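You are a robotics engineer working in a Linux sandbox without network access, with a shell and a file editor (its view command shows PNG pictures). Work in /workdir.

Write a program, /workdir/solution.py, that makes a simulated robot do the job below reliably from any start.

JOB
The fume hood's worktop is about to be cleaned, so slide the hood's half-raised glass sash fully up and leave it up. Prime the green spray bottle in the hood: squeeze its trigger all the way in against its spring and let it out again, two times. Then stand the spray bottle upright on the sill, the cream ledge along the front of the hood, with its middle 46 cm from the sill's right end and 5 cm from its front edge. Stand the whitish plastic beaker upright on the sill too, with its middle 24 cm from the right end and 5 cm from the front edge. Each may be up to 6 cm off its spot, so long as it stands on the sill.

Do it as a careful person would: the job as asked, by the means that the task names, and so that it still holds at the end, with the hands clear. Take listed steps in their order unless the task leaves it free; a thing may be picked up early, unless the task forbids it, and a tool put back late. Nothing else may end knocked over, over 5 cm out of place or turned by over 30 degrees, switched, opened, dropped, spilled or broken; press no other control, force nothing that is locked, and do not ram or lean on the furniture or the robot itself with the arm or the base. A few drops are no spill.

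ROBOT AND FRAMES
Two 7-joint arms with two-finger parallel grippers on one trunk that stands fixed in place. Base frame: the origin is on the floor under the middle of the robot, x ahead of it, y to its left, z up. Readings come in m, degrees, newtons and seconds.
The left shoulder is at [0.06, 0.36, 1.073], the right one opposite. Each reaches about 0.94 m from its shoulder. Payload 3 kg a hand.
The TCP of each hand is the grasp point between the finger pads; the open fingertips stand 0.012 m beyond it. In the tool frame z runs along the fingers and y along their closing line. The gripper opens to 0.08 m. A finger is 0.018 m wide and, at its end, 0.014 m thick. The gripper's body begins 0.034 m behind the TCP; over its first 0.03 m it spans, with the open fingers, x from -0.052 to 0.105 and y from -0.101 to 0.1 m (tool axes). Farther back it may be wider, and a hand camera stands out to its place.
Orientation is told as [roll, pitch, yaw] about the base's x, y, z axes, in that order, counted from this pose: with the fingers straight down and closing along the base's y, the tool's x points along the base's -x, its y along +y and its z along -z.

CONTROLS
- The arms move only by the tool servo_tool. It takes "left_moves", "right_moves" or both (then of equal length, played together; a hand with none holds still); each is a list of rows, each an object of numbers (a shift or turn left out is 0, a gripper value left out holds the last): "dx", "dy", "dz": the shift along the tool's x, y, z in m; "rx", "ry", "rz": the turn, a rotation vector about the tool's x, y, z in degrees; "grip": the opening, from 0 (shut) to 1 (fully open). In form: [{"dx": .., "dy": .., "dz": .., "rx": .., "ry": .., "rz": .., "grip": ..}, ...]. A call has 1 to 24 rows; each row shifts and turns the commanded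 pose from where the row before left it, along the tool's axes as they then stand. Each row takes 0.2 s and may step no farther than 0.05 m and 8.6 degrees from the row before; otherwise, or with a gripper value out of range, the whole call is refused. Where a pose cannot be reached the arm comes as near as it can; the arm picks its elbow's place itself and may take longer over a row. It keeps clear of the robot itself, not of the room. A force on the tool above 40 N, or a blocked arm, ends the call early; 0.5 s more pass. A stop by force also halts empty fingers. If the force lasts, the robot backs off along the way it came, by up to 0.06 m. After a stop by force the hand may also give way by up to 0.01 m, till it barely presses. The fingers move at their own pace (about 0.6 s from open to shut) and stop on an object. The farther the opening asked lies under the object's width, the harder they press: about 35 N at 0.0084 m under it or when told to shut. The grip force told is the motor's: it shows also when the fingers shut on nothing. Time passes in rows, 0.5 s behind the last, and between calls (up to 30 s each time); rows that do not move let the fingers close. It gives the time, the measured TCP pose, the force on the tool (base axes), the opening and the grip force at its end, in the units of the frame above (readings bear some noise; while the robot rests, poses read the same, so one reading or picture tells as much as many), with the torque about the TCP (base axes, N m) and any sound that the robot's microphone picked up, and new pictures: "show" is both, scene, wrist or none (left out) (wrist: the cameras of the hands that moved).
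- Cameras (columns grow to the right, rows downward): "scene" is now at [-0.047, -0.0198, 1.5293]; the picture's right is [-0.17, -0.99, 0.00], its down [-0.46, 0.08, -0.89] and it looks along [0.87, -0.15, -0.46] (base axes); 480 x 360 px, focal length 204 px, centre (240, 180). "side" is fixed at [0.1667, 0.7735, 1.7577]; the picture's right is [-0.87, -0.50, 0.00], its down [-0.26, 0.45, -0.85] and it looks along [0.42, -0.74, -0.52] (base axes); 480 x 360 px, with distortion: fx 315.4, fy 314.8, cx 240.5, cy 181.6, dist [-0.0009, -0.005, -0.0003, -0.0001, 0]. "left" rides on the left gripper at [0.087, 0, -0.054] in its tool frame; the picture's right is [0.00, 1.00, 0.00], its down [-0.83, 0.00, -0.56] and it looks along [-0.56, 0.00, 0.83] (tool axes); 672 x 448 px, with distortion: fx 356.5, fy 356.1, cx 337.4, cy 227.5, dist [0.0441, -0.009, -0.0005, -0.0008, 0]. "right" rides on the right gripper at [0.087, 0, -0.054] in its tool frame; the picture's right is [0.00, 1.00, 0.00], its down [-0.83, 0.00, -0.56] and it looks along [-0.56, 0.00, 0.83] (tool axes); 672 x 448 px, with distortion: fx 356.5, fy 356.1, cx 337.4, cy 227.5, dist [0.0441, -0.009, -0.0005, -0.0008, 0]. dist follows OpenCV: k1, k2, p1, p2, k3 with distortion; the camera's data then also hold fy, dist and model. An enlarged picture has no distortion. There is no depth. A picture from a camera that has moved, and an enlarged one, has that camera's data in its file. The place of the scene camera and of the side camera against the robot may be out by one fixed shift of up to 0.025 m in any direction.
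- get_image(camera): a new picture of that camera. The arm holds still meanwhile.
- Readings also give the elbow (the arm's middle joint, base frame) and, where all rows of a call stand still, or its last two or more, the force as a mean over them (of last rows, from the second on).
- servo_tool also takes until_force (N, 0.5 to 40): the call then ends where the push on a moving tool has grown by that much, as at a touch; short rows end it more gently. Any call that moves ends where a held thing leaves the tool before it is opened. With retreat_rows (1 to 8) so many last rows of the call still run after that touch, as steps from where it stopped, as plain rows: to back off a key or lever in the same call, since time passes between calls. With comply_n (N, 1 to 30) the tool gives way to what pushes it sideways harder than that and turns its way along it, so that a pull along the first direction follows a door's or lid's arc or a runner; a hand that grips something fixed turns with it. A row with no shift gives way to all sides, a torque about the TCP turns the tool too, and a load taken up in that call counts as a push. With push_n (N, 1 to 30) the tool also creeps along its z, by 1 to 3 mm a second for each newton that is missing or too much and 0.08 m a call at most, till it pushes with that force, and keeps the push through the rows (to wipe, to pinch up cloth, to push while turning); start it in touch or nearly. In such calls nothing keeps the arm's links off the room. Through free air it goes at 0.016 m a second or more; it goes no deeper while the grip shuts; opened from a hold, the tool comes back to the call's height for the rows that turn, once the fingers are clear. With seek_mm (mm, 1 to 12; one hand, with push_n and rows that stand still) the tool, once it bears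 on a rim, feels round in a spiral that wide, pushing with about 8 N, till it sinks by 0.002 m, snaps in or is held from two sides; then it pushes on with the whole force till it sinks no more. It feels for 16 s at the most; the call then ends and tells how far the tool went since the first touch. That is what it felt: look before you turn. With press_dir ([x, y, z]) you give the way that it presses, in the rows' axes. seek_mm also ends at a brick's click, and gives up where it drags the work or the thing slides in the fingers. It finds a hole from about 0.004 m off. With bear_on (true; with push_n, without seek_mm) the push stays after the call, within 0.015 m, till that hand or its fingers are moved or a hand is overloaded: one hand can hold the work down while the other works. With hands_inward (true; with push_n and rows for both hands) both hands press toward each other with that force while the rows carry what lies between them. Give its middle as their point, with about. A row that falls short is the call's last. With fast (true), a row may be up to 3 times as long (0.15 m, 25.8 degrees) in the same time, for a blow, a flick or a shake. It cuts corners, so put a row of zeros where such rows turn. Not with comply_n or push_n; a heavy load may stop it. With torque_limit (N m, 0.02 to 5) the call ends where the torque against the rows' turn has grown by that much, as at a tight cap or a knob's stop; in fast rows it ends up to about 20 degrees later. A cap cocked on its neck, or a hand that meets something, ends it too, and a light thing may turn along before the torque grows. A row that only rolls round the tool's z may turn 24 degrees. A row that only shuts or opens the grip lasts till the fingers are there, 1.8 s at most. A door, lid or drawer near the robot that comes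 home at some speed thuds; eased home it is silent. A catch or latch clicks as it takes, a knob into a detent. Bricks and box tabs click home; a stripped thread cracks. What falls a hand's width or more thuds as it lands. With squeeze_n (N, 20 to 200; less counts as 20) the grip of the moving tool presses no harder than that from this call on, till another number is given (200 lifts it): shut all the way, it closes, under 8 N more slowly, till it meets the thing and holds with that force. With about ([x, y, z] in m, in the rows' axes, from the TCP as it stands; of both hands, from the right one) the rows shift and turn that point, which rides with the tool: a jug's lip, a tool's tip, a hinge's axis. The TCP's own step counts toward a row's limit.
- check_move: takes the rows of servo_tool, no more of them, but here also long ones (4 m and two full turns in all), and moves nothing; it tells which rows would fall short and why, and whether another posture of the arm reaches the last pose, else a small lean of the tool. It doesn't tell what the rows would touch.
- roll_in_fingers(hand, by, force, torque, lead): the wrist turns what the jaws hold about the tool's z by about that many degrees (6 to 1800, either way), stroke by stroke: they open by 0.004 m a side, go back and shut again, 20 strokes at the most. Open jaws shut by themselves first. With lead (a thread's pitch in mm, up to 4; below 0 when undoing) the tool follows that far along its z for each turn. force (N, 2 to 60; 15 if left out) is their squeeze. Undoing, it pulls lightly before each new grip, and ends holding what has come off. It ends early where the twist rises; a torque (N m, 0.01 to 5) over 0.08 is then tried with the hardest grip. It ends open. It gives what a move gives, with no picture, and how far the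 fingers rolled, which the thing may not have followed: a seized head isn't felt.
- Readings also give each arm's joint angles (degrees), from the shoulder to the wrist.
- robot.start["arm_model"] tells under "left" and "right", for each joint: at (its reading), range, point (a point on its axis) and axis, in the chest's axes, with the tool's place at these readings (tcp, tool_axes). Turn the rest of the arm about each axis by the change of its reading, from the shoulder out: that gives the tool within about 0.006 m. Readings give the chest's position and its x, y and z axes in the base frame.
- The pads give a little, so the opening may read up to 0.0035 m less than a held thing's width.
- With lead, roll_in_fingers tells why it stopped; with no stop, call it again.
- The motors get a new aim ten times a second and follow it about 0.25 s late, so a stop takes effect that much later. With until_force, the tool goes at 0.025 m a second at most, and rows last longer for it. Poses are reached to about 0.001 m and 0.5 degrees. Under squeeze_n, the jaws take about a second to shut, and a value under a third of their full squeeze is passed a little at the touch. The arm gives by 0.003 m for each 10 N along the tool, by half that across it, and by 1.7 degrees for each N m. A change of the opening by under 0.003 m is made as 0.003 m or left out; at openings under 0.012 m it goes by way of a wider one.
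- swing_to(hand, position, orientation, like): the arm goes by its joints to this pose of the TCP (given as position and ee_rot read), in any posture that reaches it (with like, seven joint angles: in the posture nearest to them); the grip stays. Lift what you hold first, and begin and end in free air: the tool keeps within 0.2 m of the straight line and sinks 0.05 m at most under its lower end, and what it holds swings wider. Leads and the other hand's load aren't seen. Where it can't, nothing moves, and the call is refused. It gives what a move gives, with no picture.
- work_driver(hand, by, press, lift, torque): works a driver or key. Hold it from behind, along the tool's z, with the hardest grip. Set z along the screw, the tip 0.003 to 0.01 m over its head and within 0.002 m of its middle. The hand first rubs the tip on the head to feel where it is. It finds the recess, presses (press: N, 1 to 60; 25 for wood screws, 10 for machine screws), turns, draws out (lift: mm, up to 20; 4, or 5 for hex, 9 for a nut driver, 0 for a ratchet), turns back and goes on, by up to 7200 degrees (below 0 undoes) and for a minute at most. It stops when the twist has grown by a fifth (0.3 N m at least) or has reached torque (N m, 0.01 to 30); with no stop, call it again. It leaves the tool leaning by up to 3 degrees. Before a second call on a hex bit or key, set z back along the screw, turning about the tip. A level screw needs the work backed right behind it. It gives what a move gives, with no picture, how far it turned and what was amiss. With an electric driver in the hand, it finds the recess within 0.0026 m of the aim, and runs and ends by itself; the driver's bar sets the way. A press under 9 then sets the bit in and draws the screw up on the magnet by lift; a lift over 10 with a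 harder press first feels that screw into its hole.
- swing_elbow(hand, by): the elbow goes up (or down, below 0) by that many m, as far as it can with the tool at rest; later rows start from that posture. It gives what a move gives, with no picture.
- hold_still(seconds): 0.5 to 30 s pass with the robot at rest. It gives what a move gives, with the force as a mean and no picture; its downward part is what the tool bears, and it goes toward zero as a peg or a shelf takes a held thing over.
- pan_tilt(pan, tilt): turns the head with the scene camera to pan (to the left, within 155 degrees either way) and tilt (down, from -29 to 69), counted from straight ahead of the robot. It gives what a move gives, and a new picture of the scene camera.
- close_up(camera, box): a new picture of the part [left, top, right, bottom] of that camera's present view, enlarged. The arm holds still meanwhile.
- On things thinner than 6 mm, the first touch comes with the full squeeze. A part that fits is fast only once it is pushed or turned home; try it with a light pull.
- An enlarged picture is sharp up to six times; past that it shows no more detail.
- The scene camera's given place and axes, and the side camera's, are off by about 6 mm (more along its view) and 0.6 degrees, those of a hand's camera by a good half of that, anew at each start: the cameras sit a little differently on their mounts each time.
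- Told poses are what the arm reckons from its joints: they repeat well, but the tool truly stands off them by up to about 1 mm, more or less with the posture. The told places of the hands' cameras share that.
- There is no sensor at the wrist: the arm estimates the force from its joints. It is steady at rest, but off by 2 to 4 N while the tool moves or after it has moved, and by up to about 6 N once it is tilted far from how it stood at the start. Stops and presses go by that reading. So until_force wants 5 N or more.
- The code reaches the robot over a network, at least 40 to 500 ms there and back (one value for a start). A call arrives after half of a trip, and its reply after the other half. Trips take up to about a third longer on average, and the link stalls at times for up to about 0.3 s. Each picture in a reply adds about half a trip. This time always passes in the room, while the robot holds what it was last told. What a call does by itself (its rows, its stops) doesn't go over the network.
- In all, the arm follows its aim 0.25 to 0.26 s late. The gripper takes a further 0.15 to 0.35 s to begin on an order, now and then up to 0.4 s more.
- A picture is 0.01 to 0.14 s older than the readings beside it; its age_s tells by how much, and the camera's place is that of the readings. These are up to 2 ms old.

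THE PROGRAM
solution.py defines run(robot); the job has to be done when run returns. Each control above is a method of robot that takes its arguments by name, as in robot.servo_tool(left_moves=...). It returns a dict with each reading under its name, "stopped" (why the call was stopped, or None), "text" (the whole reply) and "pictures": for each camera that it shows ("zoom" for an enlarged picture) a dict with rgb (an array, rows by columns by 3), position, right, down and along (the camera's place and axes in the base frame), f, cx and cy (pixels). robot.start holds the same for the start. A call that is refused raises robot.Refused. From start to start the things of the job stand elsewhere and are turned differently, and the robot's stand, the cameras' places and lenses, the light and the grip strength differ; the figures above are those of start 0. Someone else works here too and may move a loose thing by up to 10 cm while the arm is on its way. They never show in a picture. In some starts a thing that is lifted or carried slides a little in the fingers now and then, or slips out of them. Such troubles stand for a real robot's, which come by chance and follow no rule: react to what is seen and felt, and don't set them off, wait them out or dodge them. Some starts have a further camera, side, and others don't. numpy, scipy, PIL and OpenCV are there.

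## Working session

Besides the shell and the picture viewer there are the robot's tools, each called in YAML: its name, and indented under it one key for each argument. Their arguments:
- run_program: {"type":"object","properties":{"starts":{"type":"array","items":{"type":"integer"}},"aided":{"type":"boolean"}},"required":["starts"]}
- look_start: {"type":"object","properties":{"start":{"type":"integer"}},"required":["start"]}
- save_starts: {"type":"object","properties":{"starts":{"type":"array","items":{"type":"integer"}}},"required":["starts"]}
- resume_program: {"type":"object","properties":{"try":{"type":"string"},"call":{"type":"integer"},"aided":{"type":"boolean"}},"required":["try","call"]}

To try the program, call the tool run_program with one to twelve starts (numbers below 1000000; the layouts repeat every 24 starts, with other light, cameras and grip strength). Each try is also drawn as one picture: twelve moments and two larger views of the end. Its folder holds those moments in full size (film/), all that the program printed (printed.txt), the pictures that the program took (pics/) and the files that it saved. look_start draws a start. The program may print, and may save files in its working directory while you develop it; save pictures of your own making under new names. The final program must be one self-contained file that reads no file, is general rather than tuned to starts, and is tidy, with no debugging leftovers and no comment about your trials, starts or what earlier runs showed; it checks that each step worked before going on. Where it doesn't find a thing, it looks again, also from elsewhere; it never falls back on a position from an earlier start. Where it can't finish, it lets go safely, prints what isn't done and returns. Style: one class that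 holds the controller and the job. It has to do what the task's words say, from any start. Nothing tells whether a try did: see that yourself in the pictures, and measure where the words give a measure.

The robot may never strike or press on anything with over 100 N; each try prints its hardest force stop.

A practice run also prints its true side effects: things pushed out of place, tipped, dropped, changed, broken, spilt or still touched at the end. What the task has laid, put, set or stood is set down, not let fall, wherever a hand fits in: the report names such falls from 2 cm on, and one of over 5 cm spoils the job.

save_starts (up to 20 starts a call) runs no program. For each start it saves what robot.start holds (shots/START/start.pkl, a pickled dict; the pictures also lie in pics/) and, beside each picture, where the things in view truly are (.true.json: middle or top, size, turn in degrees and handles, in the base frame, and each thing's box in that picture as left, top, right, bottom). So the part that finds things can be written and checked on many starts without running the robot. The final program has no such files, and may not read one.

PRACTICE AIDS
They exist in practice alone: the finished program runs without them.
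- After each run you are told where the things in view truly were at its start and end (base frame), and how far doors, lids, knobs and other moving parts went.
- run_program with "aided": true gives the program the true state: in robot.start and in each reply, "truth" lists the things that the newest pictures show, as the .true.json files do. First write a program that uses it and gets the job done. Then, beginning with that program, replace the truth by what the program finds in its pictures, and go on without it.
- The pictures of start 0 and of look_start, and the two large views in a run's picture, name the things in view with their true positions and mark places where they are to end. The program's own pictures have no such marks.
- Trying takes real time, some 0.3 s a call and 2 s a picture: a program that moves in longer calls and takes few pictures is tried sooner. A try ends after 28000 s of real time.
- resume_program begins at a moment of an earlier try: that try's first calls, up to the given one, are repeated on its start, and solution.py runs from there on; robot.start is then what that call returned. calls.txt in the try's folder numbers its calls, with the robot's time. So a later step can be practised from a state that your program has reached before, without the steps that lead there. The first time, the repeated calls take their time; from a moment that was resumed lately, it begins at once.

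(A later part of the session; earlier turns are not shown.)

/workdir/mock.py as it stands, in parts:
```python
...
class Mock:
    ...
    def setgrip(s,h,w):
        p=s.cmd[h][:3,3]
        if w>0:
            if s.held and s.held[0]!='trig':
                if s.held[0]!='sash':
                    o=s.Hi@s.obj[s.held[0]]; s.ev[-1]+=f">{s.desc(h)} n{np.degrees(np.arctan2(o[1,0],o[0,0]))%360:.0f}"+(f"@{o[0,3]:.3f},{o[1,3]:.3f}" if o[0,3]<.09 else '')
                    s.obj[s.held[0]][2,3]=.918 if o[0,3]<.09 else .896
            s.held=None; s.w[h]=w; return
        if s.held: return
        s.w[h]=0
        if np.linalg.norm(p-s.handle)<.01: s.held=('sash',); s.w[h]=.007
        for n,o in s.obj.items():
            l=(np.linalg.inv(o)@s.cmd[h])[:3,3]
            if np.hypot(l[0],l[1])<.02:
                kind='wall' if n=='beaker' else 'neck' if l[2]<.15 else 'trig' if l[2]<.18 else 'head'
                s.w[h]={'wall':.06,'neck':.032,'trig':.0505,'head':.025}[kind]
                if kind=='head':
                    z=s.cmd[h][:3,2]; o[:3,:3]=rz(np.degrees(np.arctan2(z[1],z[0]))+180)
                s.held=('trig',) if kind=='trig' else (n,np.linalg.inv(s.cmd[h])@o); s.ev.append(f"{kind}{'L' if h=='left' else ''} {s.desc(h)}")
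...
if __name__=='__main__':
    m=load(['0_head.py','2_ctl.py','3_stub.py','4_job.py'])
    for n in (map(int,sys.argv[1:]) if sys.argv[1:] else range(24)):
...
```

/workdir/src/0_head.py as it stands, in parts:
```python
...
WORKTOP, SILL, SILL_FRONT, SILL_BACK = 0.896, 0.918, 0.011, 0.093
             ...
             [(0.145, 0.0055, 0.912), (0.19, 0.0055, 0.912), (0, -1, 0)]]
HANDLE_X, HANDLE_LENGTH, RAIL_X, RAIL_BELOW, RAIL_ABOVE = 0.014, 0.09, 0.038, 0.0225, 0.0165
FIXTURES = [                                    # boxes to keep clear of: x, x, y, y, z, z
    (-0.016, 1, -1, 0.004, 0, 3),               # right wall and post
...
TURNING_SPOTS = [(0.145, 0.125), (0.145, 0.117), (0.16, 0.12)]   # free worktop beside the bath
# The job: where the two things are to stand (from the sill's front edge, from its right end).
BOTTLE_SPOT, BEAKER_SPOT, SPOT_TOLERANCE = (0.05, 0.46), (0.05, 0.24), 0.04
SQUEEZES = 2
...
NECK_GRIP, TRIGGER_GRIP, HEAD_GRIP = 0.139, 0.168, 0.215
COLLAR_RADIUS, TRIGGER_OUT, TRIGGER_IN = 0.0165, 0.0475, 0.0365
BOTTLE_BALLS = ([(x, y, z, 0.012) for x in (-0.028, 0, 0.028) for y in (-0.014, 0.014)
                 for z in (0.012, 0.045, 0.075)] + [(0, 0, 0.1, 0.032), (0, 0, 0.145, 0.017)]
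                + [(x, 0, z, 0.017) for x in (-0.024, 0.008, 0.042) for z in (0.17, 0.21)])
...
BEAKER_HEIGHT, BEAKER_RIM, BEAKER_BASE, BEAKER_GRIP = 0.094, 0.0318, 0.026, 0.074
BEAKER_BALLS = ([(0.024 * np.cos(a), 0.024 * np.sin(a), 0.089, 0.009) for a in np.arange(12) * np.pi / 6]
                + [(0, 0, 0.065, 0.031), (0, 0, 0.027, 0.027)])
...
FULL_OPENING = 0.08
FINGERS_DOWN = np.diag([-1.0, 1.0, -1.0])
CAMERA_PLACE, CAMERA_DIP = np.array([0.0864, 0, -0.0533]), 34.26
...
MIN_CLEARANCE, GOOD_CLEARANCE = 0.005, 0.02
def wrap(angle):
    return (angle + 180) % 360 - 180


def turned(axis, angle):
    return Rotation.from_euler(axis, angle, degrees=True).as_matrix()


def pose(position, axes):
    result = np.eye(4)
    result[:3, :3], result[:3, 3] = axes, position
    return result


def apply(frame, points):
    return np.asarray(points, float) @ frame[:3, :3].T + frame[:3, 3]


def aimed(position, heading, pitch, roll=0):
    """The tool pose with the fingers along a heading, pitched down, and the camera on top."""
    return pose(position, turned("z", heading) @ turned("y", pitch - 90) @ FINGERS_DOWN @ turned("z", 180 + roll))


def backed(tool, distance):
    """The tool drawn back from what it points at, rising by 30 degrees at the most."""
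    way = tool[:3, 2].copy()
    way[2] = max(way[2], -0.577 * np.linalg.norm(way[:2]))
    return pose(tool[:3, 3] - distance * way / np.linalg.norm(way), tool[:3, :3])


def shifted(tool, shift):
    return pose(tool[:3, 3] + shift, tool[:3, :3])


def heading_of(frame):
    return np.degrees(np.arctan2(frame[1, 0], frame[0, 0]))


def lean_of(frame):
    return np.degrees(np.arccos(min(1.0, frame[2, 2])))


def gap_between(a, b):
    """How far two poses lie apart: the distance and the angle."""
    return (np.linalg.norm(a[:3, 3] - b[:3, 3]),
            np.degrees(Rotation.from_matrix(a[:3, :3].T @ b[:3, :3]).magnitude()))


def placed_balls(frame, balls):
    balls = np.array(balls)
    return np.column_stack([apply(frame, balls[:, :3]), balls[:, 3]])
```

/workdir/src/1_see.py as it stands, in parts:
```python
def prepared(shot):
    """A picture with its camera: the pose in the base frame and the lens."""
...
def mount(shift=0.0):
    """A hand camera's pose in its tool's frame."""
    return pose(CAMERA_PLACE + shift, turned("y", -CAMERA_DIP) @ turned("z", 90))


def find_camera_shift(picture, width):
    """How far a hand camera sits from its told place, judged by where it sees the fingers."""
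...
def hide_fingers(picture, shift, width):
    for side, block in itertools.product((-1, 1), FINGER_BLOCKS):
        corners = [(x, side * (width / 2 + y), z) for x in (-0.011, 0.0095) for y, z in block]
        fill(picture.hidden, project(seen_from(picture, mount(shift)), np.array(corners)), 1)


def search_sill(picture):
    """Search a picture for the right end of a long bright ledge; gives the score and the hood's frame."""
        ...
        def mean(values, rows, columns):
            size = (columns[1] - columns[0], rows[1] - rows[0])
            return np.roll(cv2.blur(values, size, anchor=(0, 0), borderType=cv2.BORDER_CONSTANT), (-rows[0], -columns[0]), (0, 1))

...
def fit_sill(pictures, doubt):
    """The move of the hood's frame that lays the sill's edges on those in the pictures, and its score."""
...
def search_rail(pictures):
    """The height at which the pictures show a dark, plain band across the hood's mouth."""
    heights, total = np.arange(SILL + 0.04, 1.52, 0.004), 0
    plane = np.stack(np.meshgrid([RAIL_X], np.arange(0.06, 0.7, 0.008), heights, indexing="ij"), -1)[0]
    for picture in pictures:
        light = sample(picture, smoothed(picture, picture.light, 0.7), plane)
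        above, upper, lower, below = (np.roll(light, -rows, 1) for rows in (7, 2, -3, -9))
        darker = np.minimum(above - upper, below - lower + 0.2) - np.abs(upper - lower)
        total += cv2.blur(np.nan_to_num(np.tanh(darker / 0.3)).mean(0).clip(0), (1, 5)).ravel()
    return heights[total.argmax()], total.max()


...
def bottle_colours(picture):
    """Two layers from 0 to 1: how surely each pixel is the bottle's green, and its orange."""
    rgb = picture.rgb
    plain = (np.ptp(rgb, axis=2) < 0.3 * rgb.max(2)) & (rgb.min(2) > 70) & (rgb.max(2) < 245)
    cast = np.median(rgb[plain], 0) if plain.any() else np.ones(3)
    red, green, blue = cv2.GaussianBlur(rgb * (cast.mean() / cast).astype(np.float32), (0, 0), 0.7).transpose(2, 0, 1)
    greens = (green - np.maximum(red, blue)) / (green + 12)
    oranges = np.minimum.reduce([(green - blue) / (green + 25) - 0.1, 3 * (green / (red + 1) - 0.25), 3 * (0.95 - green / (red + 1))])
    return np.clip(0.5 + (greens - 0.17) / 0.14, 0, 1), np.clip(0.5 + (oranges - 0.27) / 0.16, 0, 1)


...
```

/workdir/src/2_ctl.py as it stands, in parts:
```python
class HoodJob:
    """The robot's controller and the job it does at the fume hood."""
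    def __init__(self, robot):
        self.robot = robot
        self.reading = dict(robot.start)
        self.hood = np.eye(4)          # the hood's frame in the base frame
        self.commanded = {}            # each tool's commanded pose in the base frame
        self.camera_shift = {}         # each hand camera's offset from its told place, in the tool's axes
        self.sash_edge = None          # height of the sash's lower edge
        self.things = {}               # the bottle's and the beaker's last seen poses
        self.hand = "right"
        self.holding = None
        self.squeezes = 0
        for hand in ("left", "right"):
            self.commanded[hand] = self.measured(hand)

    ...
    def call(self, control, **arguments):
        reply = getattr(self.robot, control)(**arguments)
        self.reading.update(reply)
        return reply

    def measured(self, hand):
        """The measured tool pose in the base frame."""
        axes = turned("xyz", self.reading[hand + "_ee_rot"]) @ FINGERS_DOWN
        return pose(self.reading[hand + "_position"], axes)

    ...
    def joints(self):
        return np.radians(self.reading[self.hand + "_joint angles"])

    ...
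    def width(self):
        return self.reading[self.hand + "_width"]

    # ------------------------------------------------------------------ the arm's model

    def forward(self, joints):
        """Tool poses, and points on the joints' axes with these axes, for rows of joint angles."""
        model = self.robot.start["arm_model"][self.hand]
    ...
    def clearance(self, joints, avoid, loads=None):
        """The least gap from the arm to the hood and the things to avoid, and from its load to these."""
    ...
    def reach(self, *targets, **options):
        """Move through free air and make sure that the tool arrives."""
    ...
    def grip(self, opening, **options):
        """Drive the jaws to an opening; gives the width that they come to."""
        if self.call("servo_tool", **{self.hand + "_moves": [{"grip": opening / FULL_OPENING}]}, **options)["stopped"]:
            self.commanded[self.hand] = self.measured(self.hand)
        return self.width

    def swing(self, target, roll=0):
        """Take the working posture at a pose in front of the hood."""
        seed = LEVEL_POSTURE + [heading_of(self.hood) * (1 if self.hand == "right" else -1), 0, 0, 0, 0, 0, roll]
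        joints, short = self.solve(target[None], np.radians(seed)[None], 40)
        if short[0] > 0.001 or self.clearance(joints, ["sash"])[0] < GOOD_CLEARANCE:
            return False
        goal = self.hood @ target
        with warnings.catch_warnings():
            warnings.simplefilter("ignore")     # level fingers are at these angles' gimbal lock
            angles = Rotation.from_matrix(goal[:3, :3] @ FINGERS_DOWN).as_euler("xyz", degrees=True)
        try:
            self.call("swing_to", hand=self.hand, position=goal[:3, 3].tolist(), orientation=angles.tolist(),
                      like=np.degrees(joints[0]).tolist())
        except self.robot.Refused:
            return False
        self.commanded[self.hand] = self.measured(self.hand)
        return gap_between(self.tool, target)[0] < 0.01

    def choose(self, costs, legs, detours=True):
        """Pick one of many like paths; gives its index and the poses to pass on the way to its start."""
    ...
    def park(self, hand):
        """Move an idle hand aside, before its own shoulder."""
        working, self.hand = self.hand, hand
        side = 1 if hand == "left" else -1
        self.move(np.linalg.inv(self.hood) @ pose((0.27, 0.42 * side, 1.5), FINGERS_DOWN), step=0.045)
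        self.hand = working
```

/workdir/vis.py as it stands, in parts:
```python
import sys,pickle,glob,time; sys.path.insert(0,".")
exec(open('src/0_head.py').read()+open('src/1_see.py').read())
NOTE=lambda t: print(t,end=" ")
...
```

View /workdir/tmp/a.png

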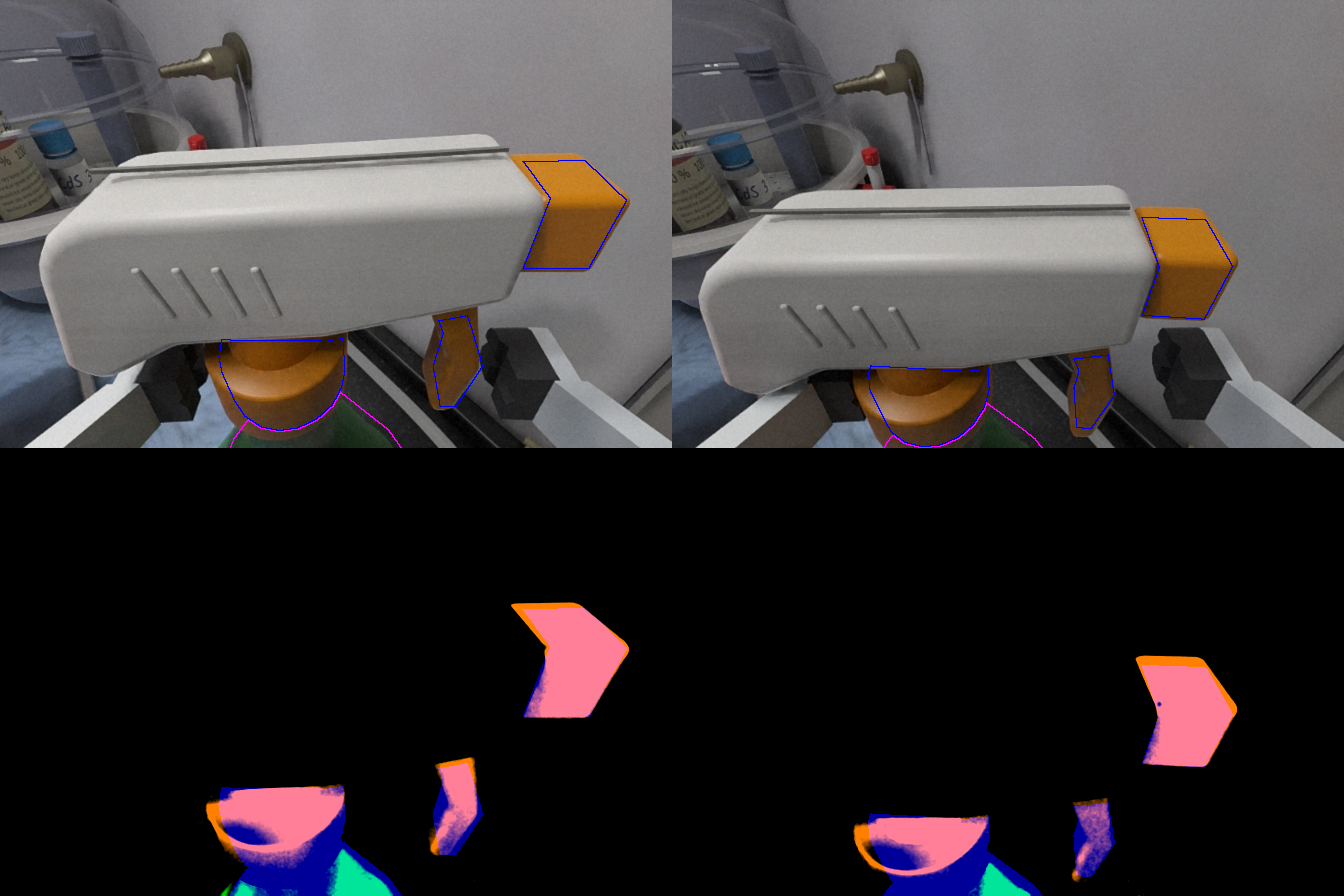

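```bash
cd /workdir && sed -i 's/(oranges - 0.27) \/ 0.16/(oranges - 0.24) \/ 0.16/' src/1_see.py && cat > src/3_look.py <<'EOF'

    # ------------------------------------------------------------------ looking

    def picture(self, camera, shot=None):
        """A camera's picture, a new one unless it is given, with the camera's pose in the hood's frame."""
        picture = prepared(shot or self.call("get_image", camera=camera)["pictures"][camera])
        if camera in self.camera_shift:
            hide_fingers(picture, self.camera_shift[camera], self.reading[camera + "_width"])
            picture.camera = picture.camera @ np.linalg.inv(mount()) @ mount(self.camera_shift[camera])
        picture.camera = np.linalg.inv(self.hood) @ picture.camera
        return picture

    def find_hood(self):
        """Find the hood's frame from its sill; gives the pictures in which it was found."""
        shots = {camera: self.robot.start["pictures"][camera] for camera in ("left", "right", "scene")}
        for hand in ("left", "right"):
            self.camera_shift[hand] = find_camera_shift(prepared(shots[hand]), self.reading[hand + "_width"])
        start = self.measured(self.hand)
        for pan in (None, 0, -40, 40):
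            if pan is not None:
                self.move(pose(start[:3, 3] + (0, 0, 0.03), turned("z", pan / 2 - 15) @ start[:3, :3]))
                shots["scene"] = self.call("pan_tilt", pan=pan, tilt=35)["pictures"]["scene"]
                shots[self.hand] = self.call("get_image", camera=self.hand)["pictures"][self.hand]
            for camera in (self.hand, "scene"):
                score, hood = search_sill(self.picture(camera, shots[camera]))
                if score > 0.75:
                    self.hood = hood
                    if self.refine_hood([self.picture(hand, shots[hand]) for hand in ("left", "right")], 0.08):
                        return [self.picture(camera, shot) for camera, shot in shots.items()]
                    self.hood = np.eye(4)
        raise RuntimeError("the hood's sill can't be seen")

    def refine_hood(self, pictures, doubt):
        """Correct the hood's frame by pictures of the sill's right end; False if they don't show it."""
        move, quality = fit_sill(pictures, doubt)
        if quality < 0.4:
            return False
        self.hood = self.hood @ move
        for picture in pictures:
            picture.camera = np.linalg.inv(move) @ picture.camera
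        return True

    def view(self, target, heading, elevation, distance):
        """Point the hand's camera at a place, from as near to the wished side as the arm can."""
        costs, tools = [], []
        for turn, rise, farther in itertools.product((0, -12, 12, -24), (0, 10, 20, -10), (0, -0.05, 0.05)):
            ray = aimed(target, heading + turn, elevation + rise)[:3, 2]
            tool = aimed(target - (distance + farther) * ray, heading + turn, elevation + rise - CAMERA_DIP + 6)
            tools.append(shifted(tool, -tool[:3, :3] @ CAMERA_PLACE))
            costs.append(abs(turn) + abs(rise) + 150 * abs(farther))
        best, detour = self.choose(costs, [(tools, ["sash", "bottle", "beaker"], None)])
        if best is not None:
            self.reach(*detour, tools[best], step=0.045, turn=8, opening=FULL_OPENING)
        return best is not None

    def spot(self, name, picture):
        """Note and give the pose in which a picture shows a thing to stand; None if it doesn't."""
        if name == "beaker":
            seen = find_beaker(picture)
        else:
            seen = find_bottle(picture, self.things[name]) if name in self.things else None
            if seen is None or gap_between(seen, self.things[name])[0] > 0.01:
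                seen = find_bottle(picture)
        if seen is not None:
            self.things[name] = seen
        return seen

    def glance(self, name):
        return self.spot(name, self.picture(self.hand))

    def find(self, name):
        """Look over the worktop for both things, from one side after another till the named one is seen."""
        known = {name: thing[:2, 3] for name, thing in self.things.items()}
        corner = (0.14, 0.2)
        middle = np.mean(list(known.values()) or [corner], 0)
        for place, heading, elevation in ((middle, -5, 45), (known.get(name, corner), -30, 40), (corner, -20, 55),
                                          ((0.12, 0.42), 10, 50), (middle, -45, 35)):
            if self.view(np.array([*place, 1.0]), heading, elevation, 0.37):
                picture = self.picture(self.hand)
                if not self.things:
                    self.refine_hood([picture], 0.02)
                seen = {each: self.spot(each, picture) for each in ("bottle", "beaker")}
                if seen[name] is not None:
                    return seen[name]
        raise RuntimeError(f"the {name} is nowhere seen standing")
EOF
cat > src/4_job.py <<'EOF'

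    # ------------------------------------------------------------------ the sash

    def raise_sash(self, pictures):
        """Pull the sash up by its right handle until it meets its stop, and see that it stays there."""
        for _ in range(4):
            handle = self.find_handle(pictures)
            hold = aimed(handle + [0.001, 0, 0], 0, 0, 90)
            self.reach(backed(hold, 0.025))
            self.move(hold, until_force=10)
            top = self.pull_up() if self.grip(0) > 0.003 and self.width < 0.015 else None
            self.grip(0.045)
            self.reach(backed(self.tool, 0.07))
            pictures = [self.picture(self.hand)]
            seen = fit_handle(pictures[0], self.tool[2, 3])
            if top is not None and seen is not None and abs(seen[2] - top) < 0.008:
                self.sash_edge = top - RAIL_BELOW
                return
        raise RuntimeError("the sash did not go up or did not stay up")

    def find_handle(self, pictures):
        """Bring the hand before the sash's rail, with its jaws upright, and give the handle's middle."""
        for _ in range(3):
            handle = np.array([HANDLE_X, HANDLE_Y, search_rail(pictures)])
            self.sash_edge = handle[2] - RAIL_BELOW
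            if any(self.swing(backed(aimed(handle, 0, 0, 90), back), roll=90) for back in (0.11, 0.08, 0.06)):
                self.grip(0.045)
                pictures = [self.picture(self.hand)]
                handle = fit_handle(pictures[0], handle[2])
                if handle is not None:
                    self.reach(backed(aimed(handle, 0, 0, 90), 0.045))
                    closer = fit_handle(self.picture(self.hand), handle[2])
                    if closer is not None:
                        return closer
            pictures = pictures + [self.picture("scene")]
        raise RuntimeError("the sash's handle can't be found or reached")

    def pull_up(self):
        """Raise the held handle until it stops twice at the same height; gives that height, or None."""
        start, idle = self.tool, self.force[2]
        self.move(shifted(start, [0, 0, 0.012]), step=0.006)
        last = None
        for _ in range(8):
            rise = self.tool[2, 3] - start[2, 3] + (0.23 if last is None else 0.015)
            stopped = self.move(shifted(start, [0, 0, rise]), step=0.01 if last is None else 0.002,
                                until_force=float(np.clip(SASH_PULL + self.force[2] - idle, 6, SASH_PULL)))
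            height = self.tool[2, 3]
            if not 0.003 < self.width < 0.015:
                return None
            if stopped and last is not None and abs(height - last) < 0.003:
                return height
            last = height if stopped else None
        return None

    # ------------------------------------------------------------------ taking and setting down

    def grips_on(self, name, kind):
        """The ways to grip a thing as it stands: (cost, tool pose) for each."""
        thing, grips = self.things[name], []
        nozzle = heading_of(thing)
        if kind == "neck":          # level, under the trigger, which must not point at the palm
            for heading in range(-70, 41, 5):
                off = abs(wrap(nozzle - heading - 180))
                if off >= 45:
                    grips.append((max(0, 55 - off) / 2, backed(aimed(apply(thing, (0, 0, NECK_GRIP)), heading, 0), 0.004)))
        elif kind == "head":        # steeply, on the flat sides, with the nozzle toward the robot
            for off in (0, -8, -16, -24, 8):
                heading = wrap(nozzle - 180 + off)
                if abs(heading) < 80:
                    grips.append((8 + abs(off), aimed(apply(thing, (0.008, 0, HEAD_GRIP)), heading, 60)))
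        elif kind == "trigger":     # one pad on the trigger and the other behind the collar
            for side, off in itertools.product((90, -90), range(-12, 13, 3)):
                heading = wrap(nozzle + side + off)
                if abs(heading) < 80:
                    grips.append((abs(off), backed(aimed(apply(thing, TRIGGER_SPAN), heading, 3), 0.002)))
        else:                       # round the beaker, below its rim
            for heading, pitch in itertools.product(range(-40, 61, 10), (15, 30, 45, 60)):
                middle = apply(thing, (0, 0, BEAKER_GRIP + 0.008 * pitch / 45))
                grips.append((abs(pitch - 30) / 5, backed(aimed(middle, heading, pitch), 0.006)))
        return grips

    def plan(self, name, choices):
        """Pick the best of these choices for a thing that the arm can do with room to spare.

        A choice is (cost, kind of grip, tool pose at the grip, the thing's poses on its way).
        """
        if not choices:
            return None
        thing = self.things[name]
        everything = ["sash", "bottle", "beaker"]
        others = [other for other in everything if other != name]
        holds = [hold for _, _, hold, _ in choices]
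        legs = [([lookout(hold) for hold in holds], everything, None),
                ([backed(hold, 0.09) for hold in holds], others, None), (holds, others, None)]
        in_hand = [np.linalg.inv(hold) @ thing for hold in holds]
        loads = [placed_balls(frame, BOTTLE_BALLS if name == "bottle" else BEAKER_BALLS) for frame in in_hand]
        stages = len(choices[0][3])
        for stage in range(stages):
            tools = [way[stage] @ np.linalg.inv(frame) for (_, _, _, way), frame in zip(choices, in_hand)]
            legs.append((tools, others, loads if 0 < stage < stages - 1 else None))
        legs.append(([backed(tool, 0.08) for tool in legs[-1][0]], others, None))
        best, detour = self.choose([cost for cost, _, _, _ in choices], legs)
        if best is None:
            return None
        _, kind, hold, way = choices[best]
        return SimpleNamespace(name=name, kind=kind, detour=detour, hold=hold, in_hand=in_hand[best],
                               way=[stage @ np.linalg.inv(in_hand[best]) for stage in way])

    def close_in(self, plan):
        """Bring the open jaws round the thing, after a last look; False if it is not as planned."""
        planned = self.things[plan.name]
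        self.reach(*plan.detour, lookout(plan.hold), opening=GRIPS[plan.kind].opening)
        seen = self.glance(plan.name)
        if seen is None:
            return False
        on_thing = apply(np.linalg.inv(planned), plan.hold[:3, 3])
        shift = apply(seen, on_thing) - plan.hold[:3, 3]
        if np.linalg.norm(shift) > 0.008 or abs(wrap(heading_of(seen) - heading_of(planned))) > 6:
            return False
        plan.hold = shifted(plan.hold, shift * [1, 1, 0])
        self.reach(backed(plan.hold, 0.09), backed(plan.hold, 0.02), step=0.025)
        if self.move(plan.hold, step=0.005, until_force=8):
            self.withdraw()
            return False
        return True

    def withdraw(self):
        here = np.linalg.inv(self.hood) @ self.commanded[self.hand]
        self.reach(backed(here, 0.015), backed(here, 0.08), step=0.018)

    def holds(self, plan):
        return GRIPS[plan.kind].least < self.width < GRIPS[plan.kind].most

    def carry(self, plan):
        """Take a thing along its way and set it down, or put it back if the way is blocked."""
        if not self.close_in(plan):
            return
        self.grip(0, squeeze_n=GRIPS[plan.kind].squeeze)
        rest = plan.hold
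        if self.holds(plan):
            plan.way[0] = shifted(plan.hold, [0, 0, plan.way[0][2, 3] - plan.hold[2, 3]])
            *way, rest = plan.way
            if self.move(*way, step=0.015, turn=4) and self.holds(plan):
                passed = np.argmin([gap_between(self.tool, a)[0] + gap_between(self.tool, b)[0] - gap_between(a, b)[0]
                                    for a, b in zip([plan.hold] + way, way)])
                self.move(*way[:max(passed, 1)][::-1], step=0.015, turn=4)
                rest = plan.hold
            if self.holds(plan) and gap_between(self.tool, rest)[0] < 0.06:
                self.move(shifted(rest, [0, 0, -0.006]), step=0.002, until_force=6)
                self.things[plan.name] = rest @ plan.in_hand
        self.grip(GRIPS[plan.kind].release)
        if 0.002 < self.tool[2, 3] - rest[2, 3] < 0.015 and plan.kind == "neck":
            self.move(shifted(self.tool, [0, 0, rest[2, 3] - self.tool[2, 3]]), step=0.004)
        self.withdraw()

    @staticmethod
    def moved_to(thing, hold, spot, floor, heading):
        """The thing's pose when the hand that holds it has turned to a heading and put it on a spot."""
        turn = heading - np.degrees(np.arctan2(hold[1, 2], hold[0, 2]))
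        return pose((*spot, floor), turned("z", turn) @ thing[:3, :3])

    # ------------------------------------------------------------------ the bottle

    def prime_bottle(self):
        """Turn the bottle on the worktop until the jaws can span its trigger, then squeeze that."""
        turns = 0
        for _ in range(12):
            bottle = self.glance("bottle") if "bottle" in self.things else None
            if bottle is None:
                bottle = self.find("bottle")
            plan = None
            if lean_of(bottle) < 3 + turns:
                plan = self.plan("bottle", [(cost, "trigger", hold, []) for cost, hold in self.grips_on("bottle", "trigger")])
            if plan is None:
                self.turn_bottle(TURNING_SPOTS[turns // 2 % len(TURNING_SPOTS)])
                turns += 1
            elif self.close_in(plan):
                self.squeeze_trigger(plan.hold)
                self.withdraw()
                if self.squeezes >= SQUEEZES:
                    return
        raise RuntimeError(f"the trigger was squeezed only {self.squeezes} times")

    def turn_bottle(self, spot):
        """Lift the bottle a little and turn it toward lying across the way that the hand comes in."""
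        bottle, choices = self.things["bottle"], []
        for kind, headings in (("neck", range(-55, 1, 5)), ("head", range(-85, 11, 5))):
            for (cost, hold), heading in itertools.product(self.grips_on("bottle", kind), headings):
                rest = self.moved_to(bottle, hold, spot, WORKTOP, heading)
                nozzle = heading_of(rest) if kind == "neck" else heading + 180
                left_to_turn = abs(wrap(2 * (nozzle - 65))) / 2
                lift = [0, 0, max(bottle[2, 3], WORKTOP) + 0.014]
                way = [shifted(stage, lift - stage[:3, 3] * [0, 0, 1]) for stage in (bottle, rest)] + [rest]
                choices.append((cost + max(left_to_turn, 10) + left_to_turn / 10, kind, hold, way))
        plan = self.plan("bottle", choices)
        if plan is None:
            raise RuntimeError("the bottle can't be gripped where it stands")
        self.carry(plan)

    def squeeze_trigger(self, hold):
        """Squeeze the trigger home and let it out, with the pad behind the collar keeping its place."""
        toward_nozzle = hold[:3, 1] * np.sign(hold[:3, 1] @ self.things["bottle"][:3, 0])
        free, pressed = COLLAR_RADIUS + TRIGGER_OUT, COLLAR_RADIUS + TRIGGER_IN
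        hold, centred = self.centre_on_trigger(hold)
        while self.squeezes < SQUEEZES:
            self.grip(free + 0.006, squeeze_n=200)
            self.move(shifted(hold, -toward_nozzle * (free - pressed) / 2), step=0.0035, opening=0)
            home = -0.006 < self.grip(0) - pressed < 0.002
            self.move(hold, step=0.0035, opening=FULL_OPENING)
            let_out = self.grip(FULL_OPENING) > free + 0.005
            self.squeezes += home and let_out
            hold, centred = self.centre_on_trigger(hold)
            if not (home and let_out and centred):
                return

    def centre_on_trigger(self, hold):
        """Centre the open jaws on trigger and collar; gives that pose, and whether these were seen."""
        bottle = find_bottle(self.picture(self.hand), self.things["bottle"], least=0.2)
        if bottle is None:
            return hold, False
        self.things["bottle"] = bottle
        off = apply(bottle, TRIGGER_SPAN) - hold[:3, 3]
        shift = hold[:3, 1] * (off @ hold[:3, 1]) + hold[:3, 2] * [1, 1, 0] * (off @ hold[:3, 2] - 0.003)
        if 0.0015 < np.linalg.norm(shift) < 0.015:
            hold = shifted(hold, shift)
            self.move(hold, step=0.003)
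        return hold, True

    # ------------------------------------------------------------------ the sill

    def stand_on_sill(self, name):
        """Bring a thing to its spot on the sill, until it is seen to stand there."""
        for _ in range(7):
            thing = self.find(name)
            if self.stands_on(thing, SPOTS[name]):
                return
            plan = self.plan_to_sill(name, SPOTS[name])
            if plan is None:
                raise RuntimeError(f"there is no clear way to bring the {name} to its spot")
            self.carry(plan)
        raise RuntimeError(f"the {name} does not stand on its spot")

    @staticmethod
    def stands_on(thing, spot):
        return (np.linalg.norm(thing[:2, 3] - spot) < SPOT_TOLERANCE and abs(thing[2, 3] - SILL) < 0.008
                and abs(thing[0, 3] - (SILL_FRONT + SILL_BACK) / 2) < 0.02 and lean_of(thing) < 6)

    def plan_to_sill(self, name, spot):
        """Plan a low way along the sill, or failing that one over whatever stands in it."""
        thing, kind = self.things[name], "neck" if name == "bottle" else "wall"
        for height, lane, slack in ((0.02, 0.045, 0), (0.02, 0.035, -0.02), (0.02, 0.035, 0.02), (0.11, 0.045, 0)):
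            choices = []
            for (cost, hold), heading in itertools.product(self.grips_on(name, kind), range(-30, 51, 10)):
                rest = self.moved_to(thing, hold, (spot[0], spot[1] + slack), SILL, heading)
                lifted = shifted(thing, [0, 0, SILL + height - thing[2, 3]])
                swing = Rotation.from_matrix(rest[:3, :3] @ thing[:3, :3].T)
                out = pose((lane, thing[1, 3] + 0.15 * (rest[1, 3] - thing[1, 3]), SILL + height),
                           Rotation.from_rotvec(swing.as_rotvec() / 2).as_matrix() @ thing[:3, :3])
                along = pose((lane, rest[1, 3], SILL + height), rest[:3, :3])
                across = abs(wrap(2 * (heading_of(rest) - 90))) / 4 if name == "bottle" else 0
                choices.append((cost + across + np.degrees(swing.magnitude()) / 10, kind, hold,
                                [lifted, out, along, shifted(rest, [0, 0, 0.02]), rest]))
            plan = self.plan(name, choices)
            if plan is not None:
                return plan
        return None

    # ------------------------------------------------------------------ the whole job

    def open_hood(self):
        pictures = self.find_hood()
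        self.park("left")
        self.raise_sash(pictures)

    def run(self):
        steps = [("raising the sash", self.open_hood),
                 ("priming the spray bottle", self.prime_bottle),
                 ("standing the spray bottle on the sill", lambda: self.stand_on_sill("bottle")),
                 ("standing the beaker on the sill", lambda: self.stand_on_sill("beaker")),
                 ("checking the spray bottle's place", lambda: self.stand_on_sill("bottle"))]
        try:
            while steps:
                steps[0][1]()
                steps.pop(0)
            print("The job is done.")
        except (RuntimeError, self.robot.Refused) as trouble:
            print(f"Stopped because {trouble}. Not done: {', '.join(name for name, _ in steps)}.")


def run(robot):
    HoodJob(robot).run()
EOF
python3 - <<'EOF'
s=open('src/0_head.py').read()
s=s.replace("HANDLE_X, HANDLE_LENGTH, RAIL_X, RAIL_BELOW, RAIL_ABOVE = 0.014, 0.09, 0.038, 0.0225, 0.0165\n",
"HANDLE_X, HANDLE_Y, HANDLE_LENGTH = 0.014, 0.185, 0.09\nRAIL_X, RAIL_BELOW, RAIL_ABOVE = 0.038, 0.0225, 0.0165   # the sash's lower rail, about its handle\nSASH_PULL = 24                                  # newtons; more than the sash's friction\n")
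s=s.replace("BOTTLE_SPOT, BEAKER_SPOT, SPOT_TOLERANCE = (0.05, 0.46), (0.05, 0.24), 0.04","SPOTS, SPOT_TOLERANCE = {\"bottle\": (0.05, 0.46), \"beaker\": (0.05, 0.24)}, 0.04")
s=s.replace("COLLAR_RADIUS, TRIGGER_OUT, TRIGGER_IN = 0.0165, 0.0475, 0.0365\n","COLLAR_RADIUS, TRIGGER_OUT, TRIGGER_IN = 0.0165, 0.0475, 0.0365\nTRIGGER_SPAN = ((TRIGGER_OUT - COLLAR_RADIUS) / 2, 0, TRIGGER_GRIP)\n")
s=s.replace('''FINGERS_DOWN = np.diag''','''GRIPS = {kind: SimpleNamespace(opening=opening, least=least, most=most, squeeze=squeeze, release=release)
         for kind, opening, least, most, squeeze, release in (
             ("neck", 0.06, 0.02, 0.042, 200, 0.048), ("head", 0.06, 0.015, 0.036, 200, 0.06),
             ("trigger", 0.08, 0.047, 0.055, 200, 0.08), ("wall", 0.08, 0.045, 0.068, 20, 0.08))}
FINGERS_DOWN = np.diag''')
s=s.replace('''def shifted(tool''','''def lookout(hold):
    """A pose before a grip from which the hand's camera sees the whole of the thing."""
    heading, pitch = np.degrees([np.arctan2(hold[1, 2], hold[0, 2]), -np.arcsin(hold[2, 2])])
    return aimed(backed(hold, 0.1 + max(0, pitch - 30) / 750)[:3, 3], heading, min(pitch, 30))


def shifted(tool''')
open('src/0_head.py','w').write(s)
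s=open('src/1_see.py').read()
s=s.replace("    return heights[total.argmax()], total.max()","    return heights[total.argmax()]")
open('src/1_see.py','w').write(s)
s=open('src/2_ctl.py').read()
s=s.replace('''        return self.reading[self.hand + "_width"]
''','''        return self.reading[self.hand + "_width"]

    @property
    def force(self):
        return np.array(self.reading[self.hand + "_ft_force"])
''').replace("        self.holding = None\n","")
s=s.replace('''        if short[0] > 0.001 or self.clearance(joints, ["sash"])[0] < GOOD_CLEARANCE:
            return False
''','''        on_the_way = self.clearance(np.linspace(self.joints, joints[0], 30), ["sash"])
        if short[0] > 0.001 or on_the_way.min() < MIN_CLEARANCE:
            return False
''')
open('src/2_ctl.py','w').write(s)
EOF
cat > src/8_stub.py <<'EOF'

NOTE=lambda t: None
def _tru(self, name):
    t = self.robot.truth_db[name]
    if name == "hood sill":
        yaw = t["yaw"] + 90; o = np.array(t["top"]) - turned("z", yaw) @ [0.059, 0.41, 0]
        return pose((o[0], o[1], 0), turned("z", yaw))
    if name == "hood sash": return apply(np.linalg.inv(self.hood), t["handles"][0])
    if name == "bench cleaner bottle":
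        c = np.array(t["centre"]) + turned("z", t["yaw"]) @ [0.0085, 0, 0]
        return np.linalg.inv(self.hood) @ pose((c[0], c[1], t["foot_top_z"][0]), turned("z", t["yaw"] + 180))
    c = t["centre"]
    return np.linalg.inv(self.hood) @ pose((c[0], c[1], t["foot_top_z"][0]), self.hood[:3,:3])
def _fh(self): self.hood=_tru(self,"hood sill"); return [self]
HoodJob.find_hood=_fh
HoodJob.picture=lambda self,*a: self
HoodJob.refine_hood=lambda self,*a: True
search_rail=lambda p: _tru(p[0],"hood sash")[2]
fit_handle=lambda j,h: _tru(j,"hood sash")
find_bottle=lambda j,*a,**k: _tru(j,"bench cleaner bottle")
find_beaker=lambda j: _tru(j,"plastic beaker")
EOF
sed -i "s/load(\['0_head.py','2_ctl.py','3_stub.py','4_job.py'\])/load(['0_head.py','1_see.py','2_ctl.py','3_look.py','4_job.py','8_stub.py'])/; s/'trig':.0505/'trig':.053/" mock.py && OMP_NUM_THREADS=1 python3 mock.py
```

```text
0 The job is done.
    sim 110s cpu 8.1s swingr | neck h-40p0>h-0p0 n229 | trig h-41p3 | trig h-41p3 | neck h-20p-0>h20p-0 n269@0.050,0.460 | wall h20p30>h20p30 n0@0.050,0.240
1 The job is done.
    sim 127s cpu 10.7s swingr | head h-26p60>h-60p60 n120 | neck h-5p-0>h-50p-0 n75 | trig h-15p3 | trig h-15p3 | neck h-25p-0>h-10p-0 n90@0.050,0.460 | wall h10p30>h10p30 n0@0.050,0.240
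2 The job is done.
    sim 111s cpu 8.7s swingr | neck h-50p0>h-5p0 n28 | trig h-62p3 | trig h-62p3 | neck h-40p-0>h20p-0 n88@0.050,0.460 | wall h10p30>h10p30 n360@0.050,0.240
3 The job is done.
    sim 126s cpu 11.2s swingr | head h-18p60>h-60p60 n120 | neck h0p-0>h-45p-0 n75 | trig h-15p3 | trig h-15p3 | neck h-25p-0>h-10p-0 n90@0.050,0.460 | wall h10p30>h10p30 n0@0.050,0.240
4 The job is done.
    sim 96s cpu 5.5s swingr | trig h-75p3 | trig h-75p3 | neck h-45p0>h20p0 n251@0.050,0.460 | wall h20p30>h10p30 n350@0.050,0.240
5 The job is done.
    sim 111s cpu 10.5s swingr | neck h-60p0>h-5p0 n51 | trig h-39p3 | trig h-39p3 | neck h-20p-0>h20p-0 n91@0.050,0.460 | wall h10p30>h10p30 n0@0.050,0.240
6 The job is done.
    sim 111s cpu 10.0s swingr | neck h-55p0>h-0p0 n37 | trig h-53p3 | trig h-53p3 | neck h-30p-0>h20p-0 n87@0.050,0.460 | wall h20p30>h20p30 n0@0.050,0.240
7 The job is done.
    sim 124s cpu 13.2s swingr | neck h-10p0>h-55p0 n281 | neck h-5p-0>h-40p-0 n246 | trig h-24p3 | trig h-24p3 | neck h-25p-0>h-0p-0 n271@0.050,0.460 | wall h10p15>h10p15 n360@0.050,0.240
8 The job is done.
    sim 126s cpu 10.4s swingr | head h-18p60>h-55p60 n125 | neck h0p-0>h-50p-0 n75 | trig h-15p3 | trig h-15p3 | neck h-25p-0>h-10p-0 n90@0.050,0.460 | wall h10p30>h10p30 n0@0.050,0.240
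9 The job is done.
    sim 97s cpu 6.4s swingr | trig h-66p3 | trig h-66p3 | neck h-35p0>h20p0 n70@0.050,0.460 | wall h20p30>h10p30 n350@0.050,0.240
10 The job is done.
    sim 95s cpu 6.2s swingr | trig h-11p3 | trig h-11p3 | neck h-20p0>h-20p0 n88@0.050,0.460 | wall h20p30>h20p30 n360@0.050,0.240
11 The job is done.
    sim 94s cpu 6.6s swingr | trig h-5p3 | trig h-5p3 | neck h-15p0>h-20p0 n92@0.050,0.460 | wall h10p30>h10p30 n0@0.050,0.240
12 The job is done.
    sim 126s cpu 11.4s swingr | head h-37p60>h-65p60 n115 | neck h-5p-0>h-45p-0 n75 | trig h-15p3 | trig h-15p3 | neck h-25p-0>h-10p-0 n90@0.050,0.460 | wall h20p30>h20p30 n0@0.050,0.240
13 The job is done.
    sim 96s cpu 6.6s swingr | trig h-54p3 | trig h-54p3 | neck h-45p0>h20p0 n89@0.050,0.460 | wall h10p30>h10p30 n360@0.050,0.240
14 The job is done.
    sim 126s cpu 11.6s swingr | head h-24p60>h-60p60 n120 | neck h0p-0>h-45p-0 n75 | trig h-15p3 | trig h-15p3 | neck h-25p-0>h-10p-0 n90@0.050,0.460 | wall h10p30>h10p30 n360@0.050,0.240
15 The job is done.
    sim 111s cpu 9.5s swingr | neck h-5p0>h-55p0 n268 | trig h-8p3 | trig h-8p3 | neck h-20p-0>h-20p-0 n268@0.050,0.460 | wall h20p30>h20p30 n360@0.050,0.240
16 The job is done.
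    sim 95s cpu 6.2s swingr | trig h-11p3 | trig h-11p3 | neck h-20p0>h-20p0 n91@0.050,0.460 | wall h10p30>h10p30 n0@0.050,0.240
17 The job is done.
    sim 110s cpu 8.4s swingr | neck h-40p0>h-0p0 n238 | trig h-32p3 | trig h-32p3 | neck h-20p-0>h10p-0 n268@0.050,0.460 | wall h20p30>h20p30 n360@0.050,0.240
18 The job is done.
    sim 109s cpu 9.5s swingr | neck h-45p0>h-0p0 n37 | trig h-53p3 | trig h-53p3 | neck h-30p-0>h20p-0 n87@0.050,0.460 | wall h20p30>h20p30 n0@0.050,0.240
19 The job is done.
    sim 126s cpu 12.0s swingr | head h-12p60>h-65p60 n115 | neck h-5p-0>h-45p-0 n75 | trig h-15p3 | trig h-15p3 | neck h-15p-0>h-0p-0 n90@0.050,0.460 | wall h20p30>h20p30 n0@0.050,0.240
20 The job is done.
    sim 96s cpu 6.1s swingr | trig h-47p3 | trig h-47p3 | neck h-25p0>h20p0 n88@0.050,0.460 | wall h10p30>h10p30 n0@0.050,0.240
21 The job is done.
    sim 111s cpu 8.1s swingr | neck h-60p0>h-5p0 n230 | trig h-40p3 | trig h-40p3 | neck h-10p-0>h30p-0 n270@0.050,0.460 | wall h20p30>h20p30 n0@0.050,0.240
22 The job is done.
    sim 110s cpu 8.4s swingr | neck h-50p0>h-10p0 n33 | trig h-57p3 | trig h-57p3 | neck h-35p-0>h20p-0 n88@0.050,0.460 | wall h10p30>h10p30 n45@0.050,0.240
23 The job is done.
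    sim 111s cpu 8.8s swingr | neck h-50p0>h-0p0 n36 | trig h-54p3 | trig h-54p3 | neck h-25p-0>h30p-0 n91@0.050,0.460 | wall h10p30>h10p30 n0@0.050,0.240
```

```bash
cd /workdir && cat > src/9_dev.py <<'EOF'


# ---------------------------------------------------------------- dev wrapper
import pickle, time
LOG = open("dev.txt", "w")
def NOTE(*t): print("      ", *t, file=LOG, flush=True)
class Dev:
    def __init__(s, robot):
        s.r = robot; s.start = robot.start; s.Refused = robot.Refused; s.truth_db = {}; s.n = 0; s.job = None; s.seen = []
        s.note(robot.start)
    def note(s, o):
        t = o.get("truth")
        if t:
            s.seen = []
            for k in (t["things"] if isinstance(t, dict) else t):
                s.truth_db[k["name"]] = k; s.seen.append(k["name"])
    def __getattr__(s, name):
        def call(**k):
            o = getattr(s.r, name)(**k); s.n += 1; s.note(o); j = s.job; h = j.hand
            if name == "get_image":
                with open(f"log_{s.n:03d}.pkl", "wb") as f:
                    pickle.dump(dict(tag="", pic=o["pictures"][k["camera"]], truth=dict(s.truth_db), seen=s.seen, hood=j.hood, shift=j.camera_shift, things=dict(j.things), reading={k: v for k, v in j.reading.items() if k not in ("pictures",)}), f)
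                print(f"{s.n:3d} PIC", file=LOG, flush=True); return o
            t = np.linalg.inv(j.hood) @ pose(o.get(h + "_position", j.reading[h + "_position"]), turned("xyz", o.get(h + "_ee_rot", j.reading[h + "_ee_rot"])) @ FINGERS_DOWN)
            rows = k.get(h + "_moves") or []
            opts = {a: b for a, b in k.items() if not a.endswith("moves") and a not in ("position", "orientation", "like", "hand")}
            snd = [l for l in o["text"].splitlines() if ("sound" in l.lower() or "heard" in l.lower()) and l.replace("click", "").strip(" ,") != "heard:"]
            print(f"{s.n:3d} t={o.get('t', 0):5.1f} {name[:5]} {len(rows):2d}{h[0]} {t[:3, 3].round(3)} h{np.degrees(np.arctan2(t[1, 2], t[0, 2])):.0f} p{np.degrees(-np.arcsin(t[2, 2])):.0f}",
                  f"F={np.round(o.get(h + '_ft_force', 0)).astype(int)} w={o.get(h + '_width')} g={o.get(h + '_gripper_force')}", list(opts.values()) or "", (o["stopped"] or "")[:110], snd or "", file=LOG, flush=True)
            return o
        return call
    def tru(s, name):
        t = s.truth_db.get({"bottle": "bench cleaner bottle", "beaker": "plastic beaker"}.get(name, name)); H = s.job.hood
        if t is None: return None, None
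        if name == "hood sill":
            yaw = t["yaw"] + 90; o = np.array(t["top"]) - turned("z", yaw) @ [0.059, 0.41, 0]
            return pose((o[0], o[1], 0), turned("z", yaw)), 0
        if name == "bottle":
            c = np.array(t["centre"]) + turned("z", t["yaw"]) @ [0.0085, 0, 0]
            return np.linalg.inv(H) @ pose((c[0], c[1], t["foot_top_z"][0]), turned("z", t["yaw"] + 180)), t["tilt"]
        c = t["centre"]
        return np.linalg.inv(H) @ pose((c[0], c[1], t["foot_top_z"][0]), H[:3, :3]), t["tilt"]

def traced(fn, after):
    def f(*a, **k):
        r = fn(*a, **k); after(r, *a); return r
    return f

def run(robot):
    global find_bottle, find_beaker, fit_handle
    np.set_printoptions(suppress=True)
    d = Dev(robot); j = d.job = HoodJob(d); t = time.process_time()
    def thing(name):
        def after(r, *a):
            T, tilt = d.tru(name); z = 0.11 if name == "bottle" else 0.0
            out = f"{name}: " + ("None" if r is None else f"{r[:3, 3].round(3)} n={heading_of(r):.0f} lean={lean_of(r):.1f}")
            if T is not None:
                out += f" | true {T[:3, 3].round(3)} n={heading_of(T):.0f} tilt={tilt}"
                if r is not None: out += f" err={((apply(r, (0, 0, z)) - apply(T, (0, 0, z))) * 1000).round()}"
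                if name == "bottle": out += f" trig={d.truth_db.get('bench cleaner bottle trigger', {}).get('now')}"
            NOTE(out)
        return after
    find_bottle, find_beaker = traced(find_bottle, thing("bottle")), traced(find_beaker, thing("beaker"))
    def handle(r, *a):
        s = d.truth_db.get("hood sash")
        NOTE("handle", r if r is None else r.round(4), "" if s is None or r is None else f"err={((r - apply(np.linalg.inv(j.hood), s['handles'][0])) * 1000).round()}")
    fit_handle = traced(fit_handle, handle)
    def hood(r, *a):
        T, _ = d.tru("hood sill")
        if T is not None: E = np.linalg.inv(T) @ j.hood; NOTE("hood", r, (E[:2, 3] * 1000).round(), round(heading_of(E), 1))
    j.refine_hood = traced(j.refine_hood, hood)
    j.plan = traced(j.plan, lambda r, *a: NOTE("plan", a[0], r and r.kind))
    j.run()
    print("cpu", round(time.process_time() - t), "calls", d.n, "t", j.reading["t"])
EOF
cat > build.sh <<'EOF'
#!/bin/bash
cat src/0_head.py src/1_see.py src/2_ctl.py src/3_look.py src/4_job.py src/9_dev.py > solution.py
EOF
chmod +x build.sh; ./build.sh; python3 -c "import ast;ast.parse(open('/workdir/solution.py').read())"
```

```text
(no output)
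```

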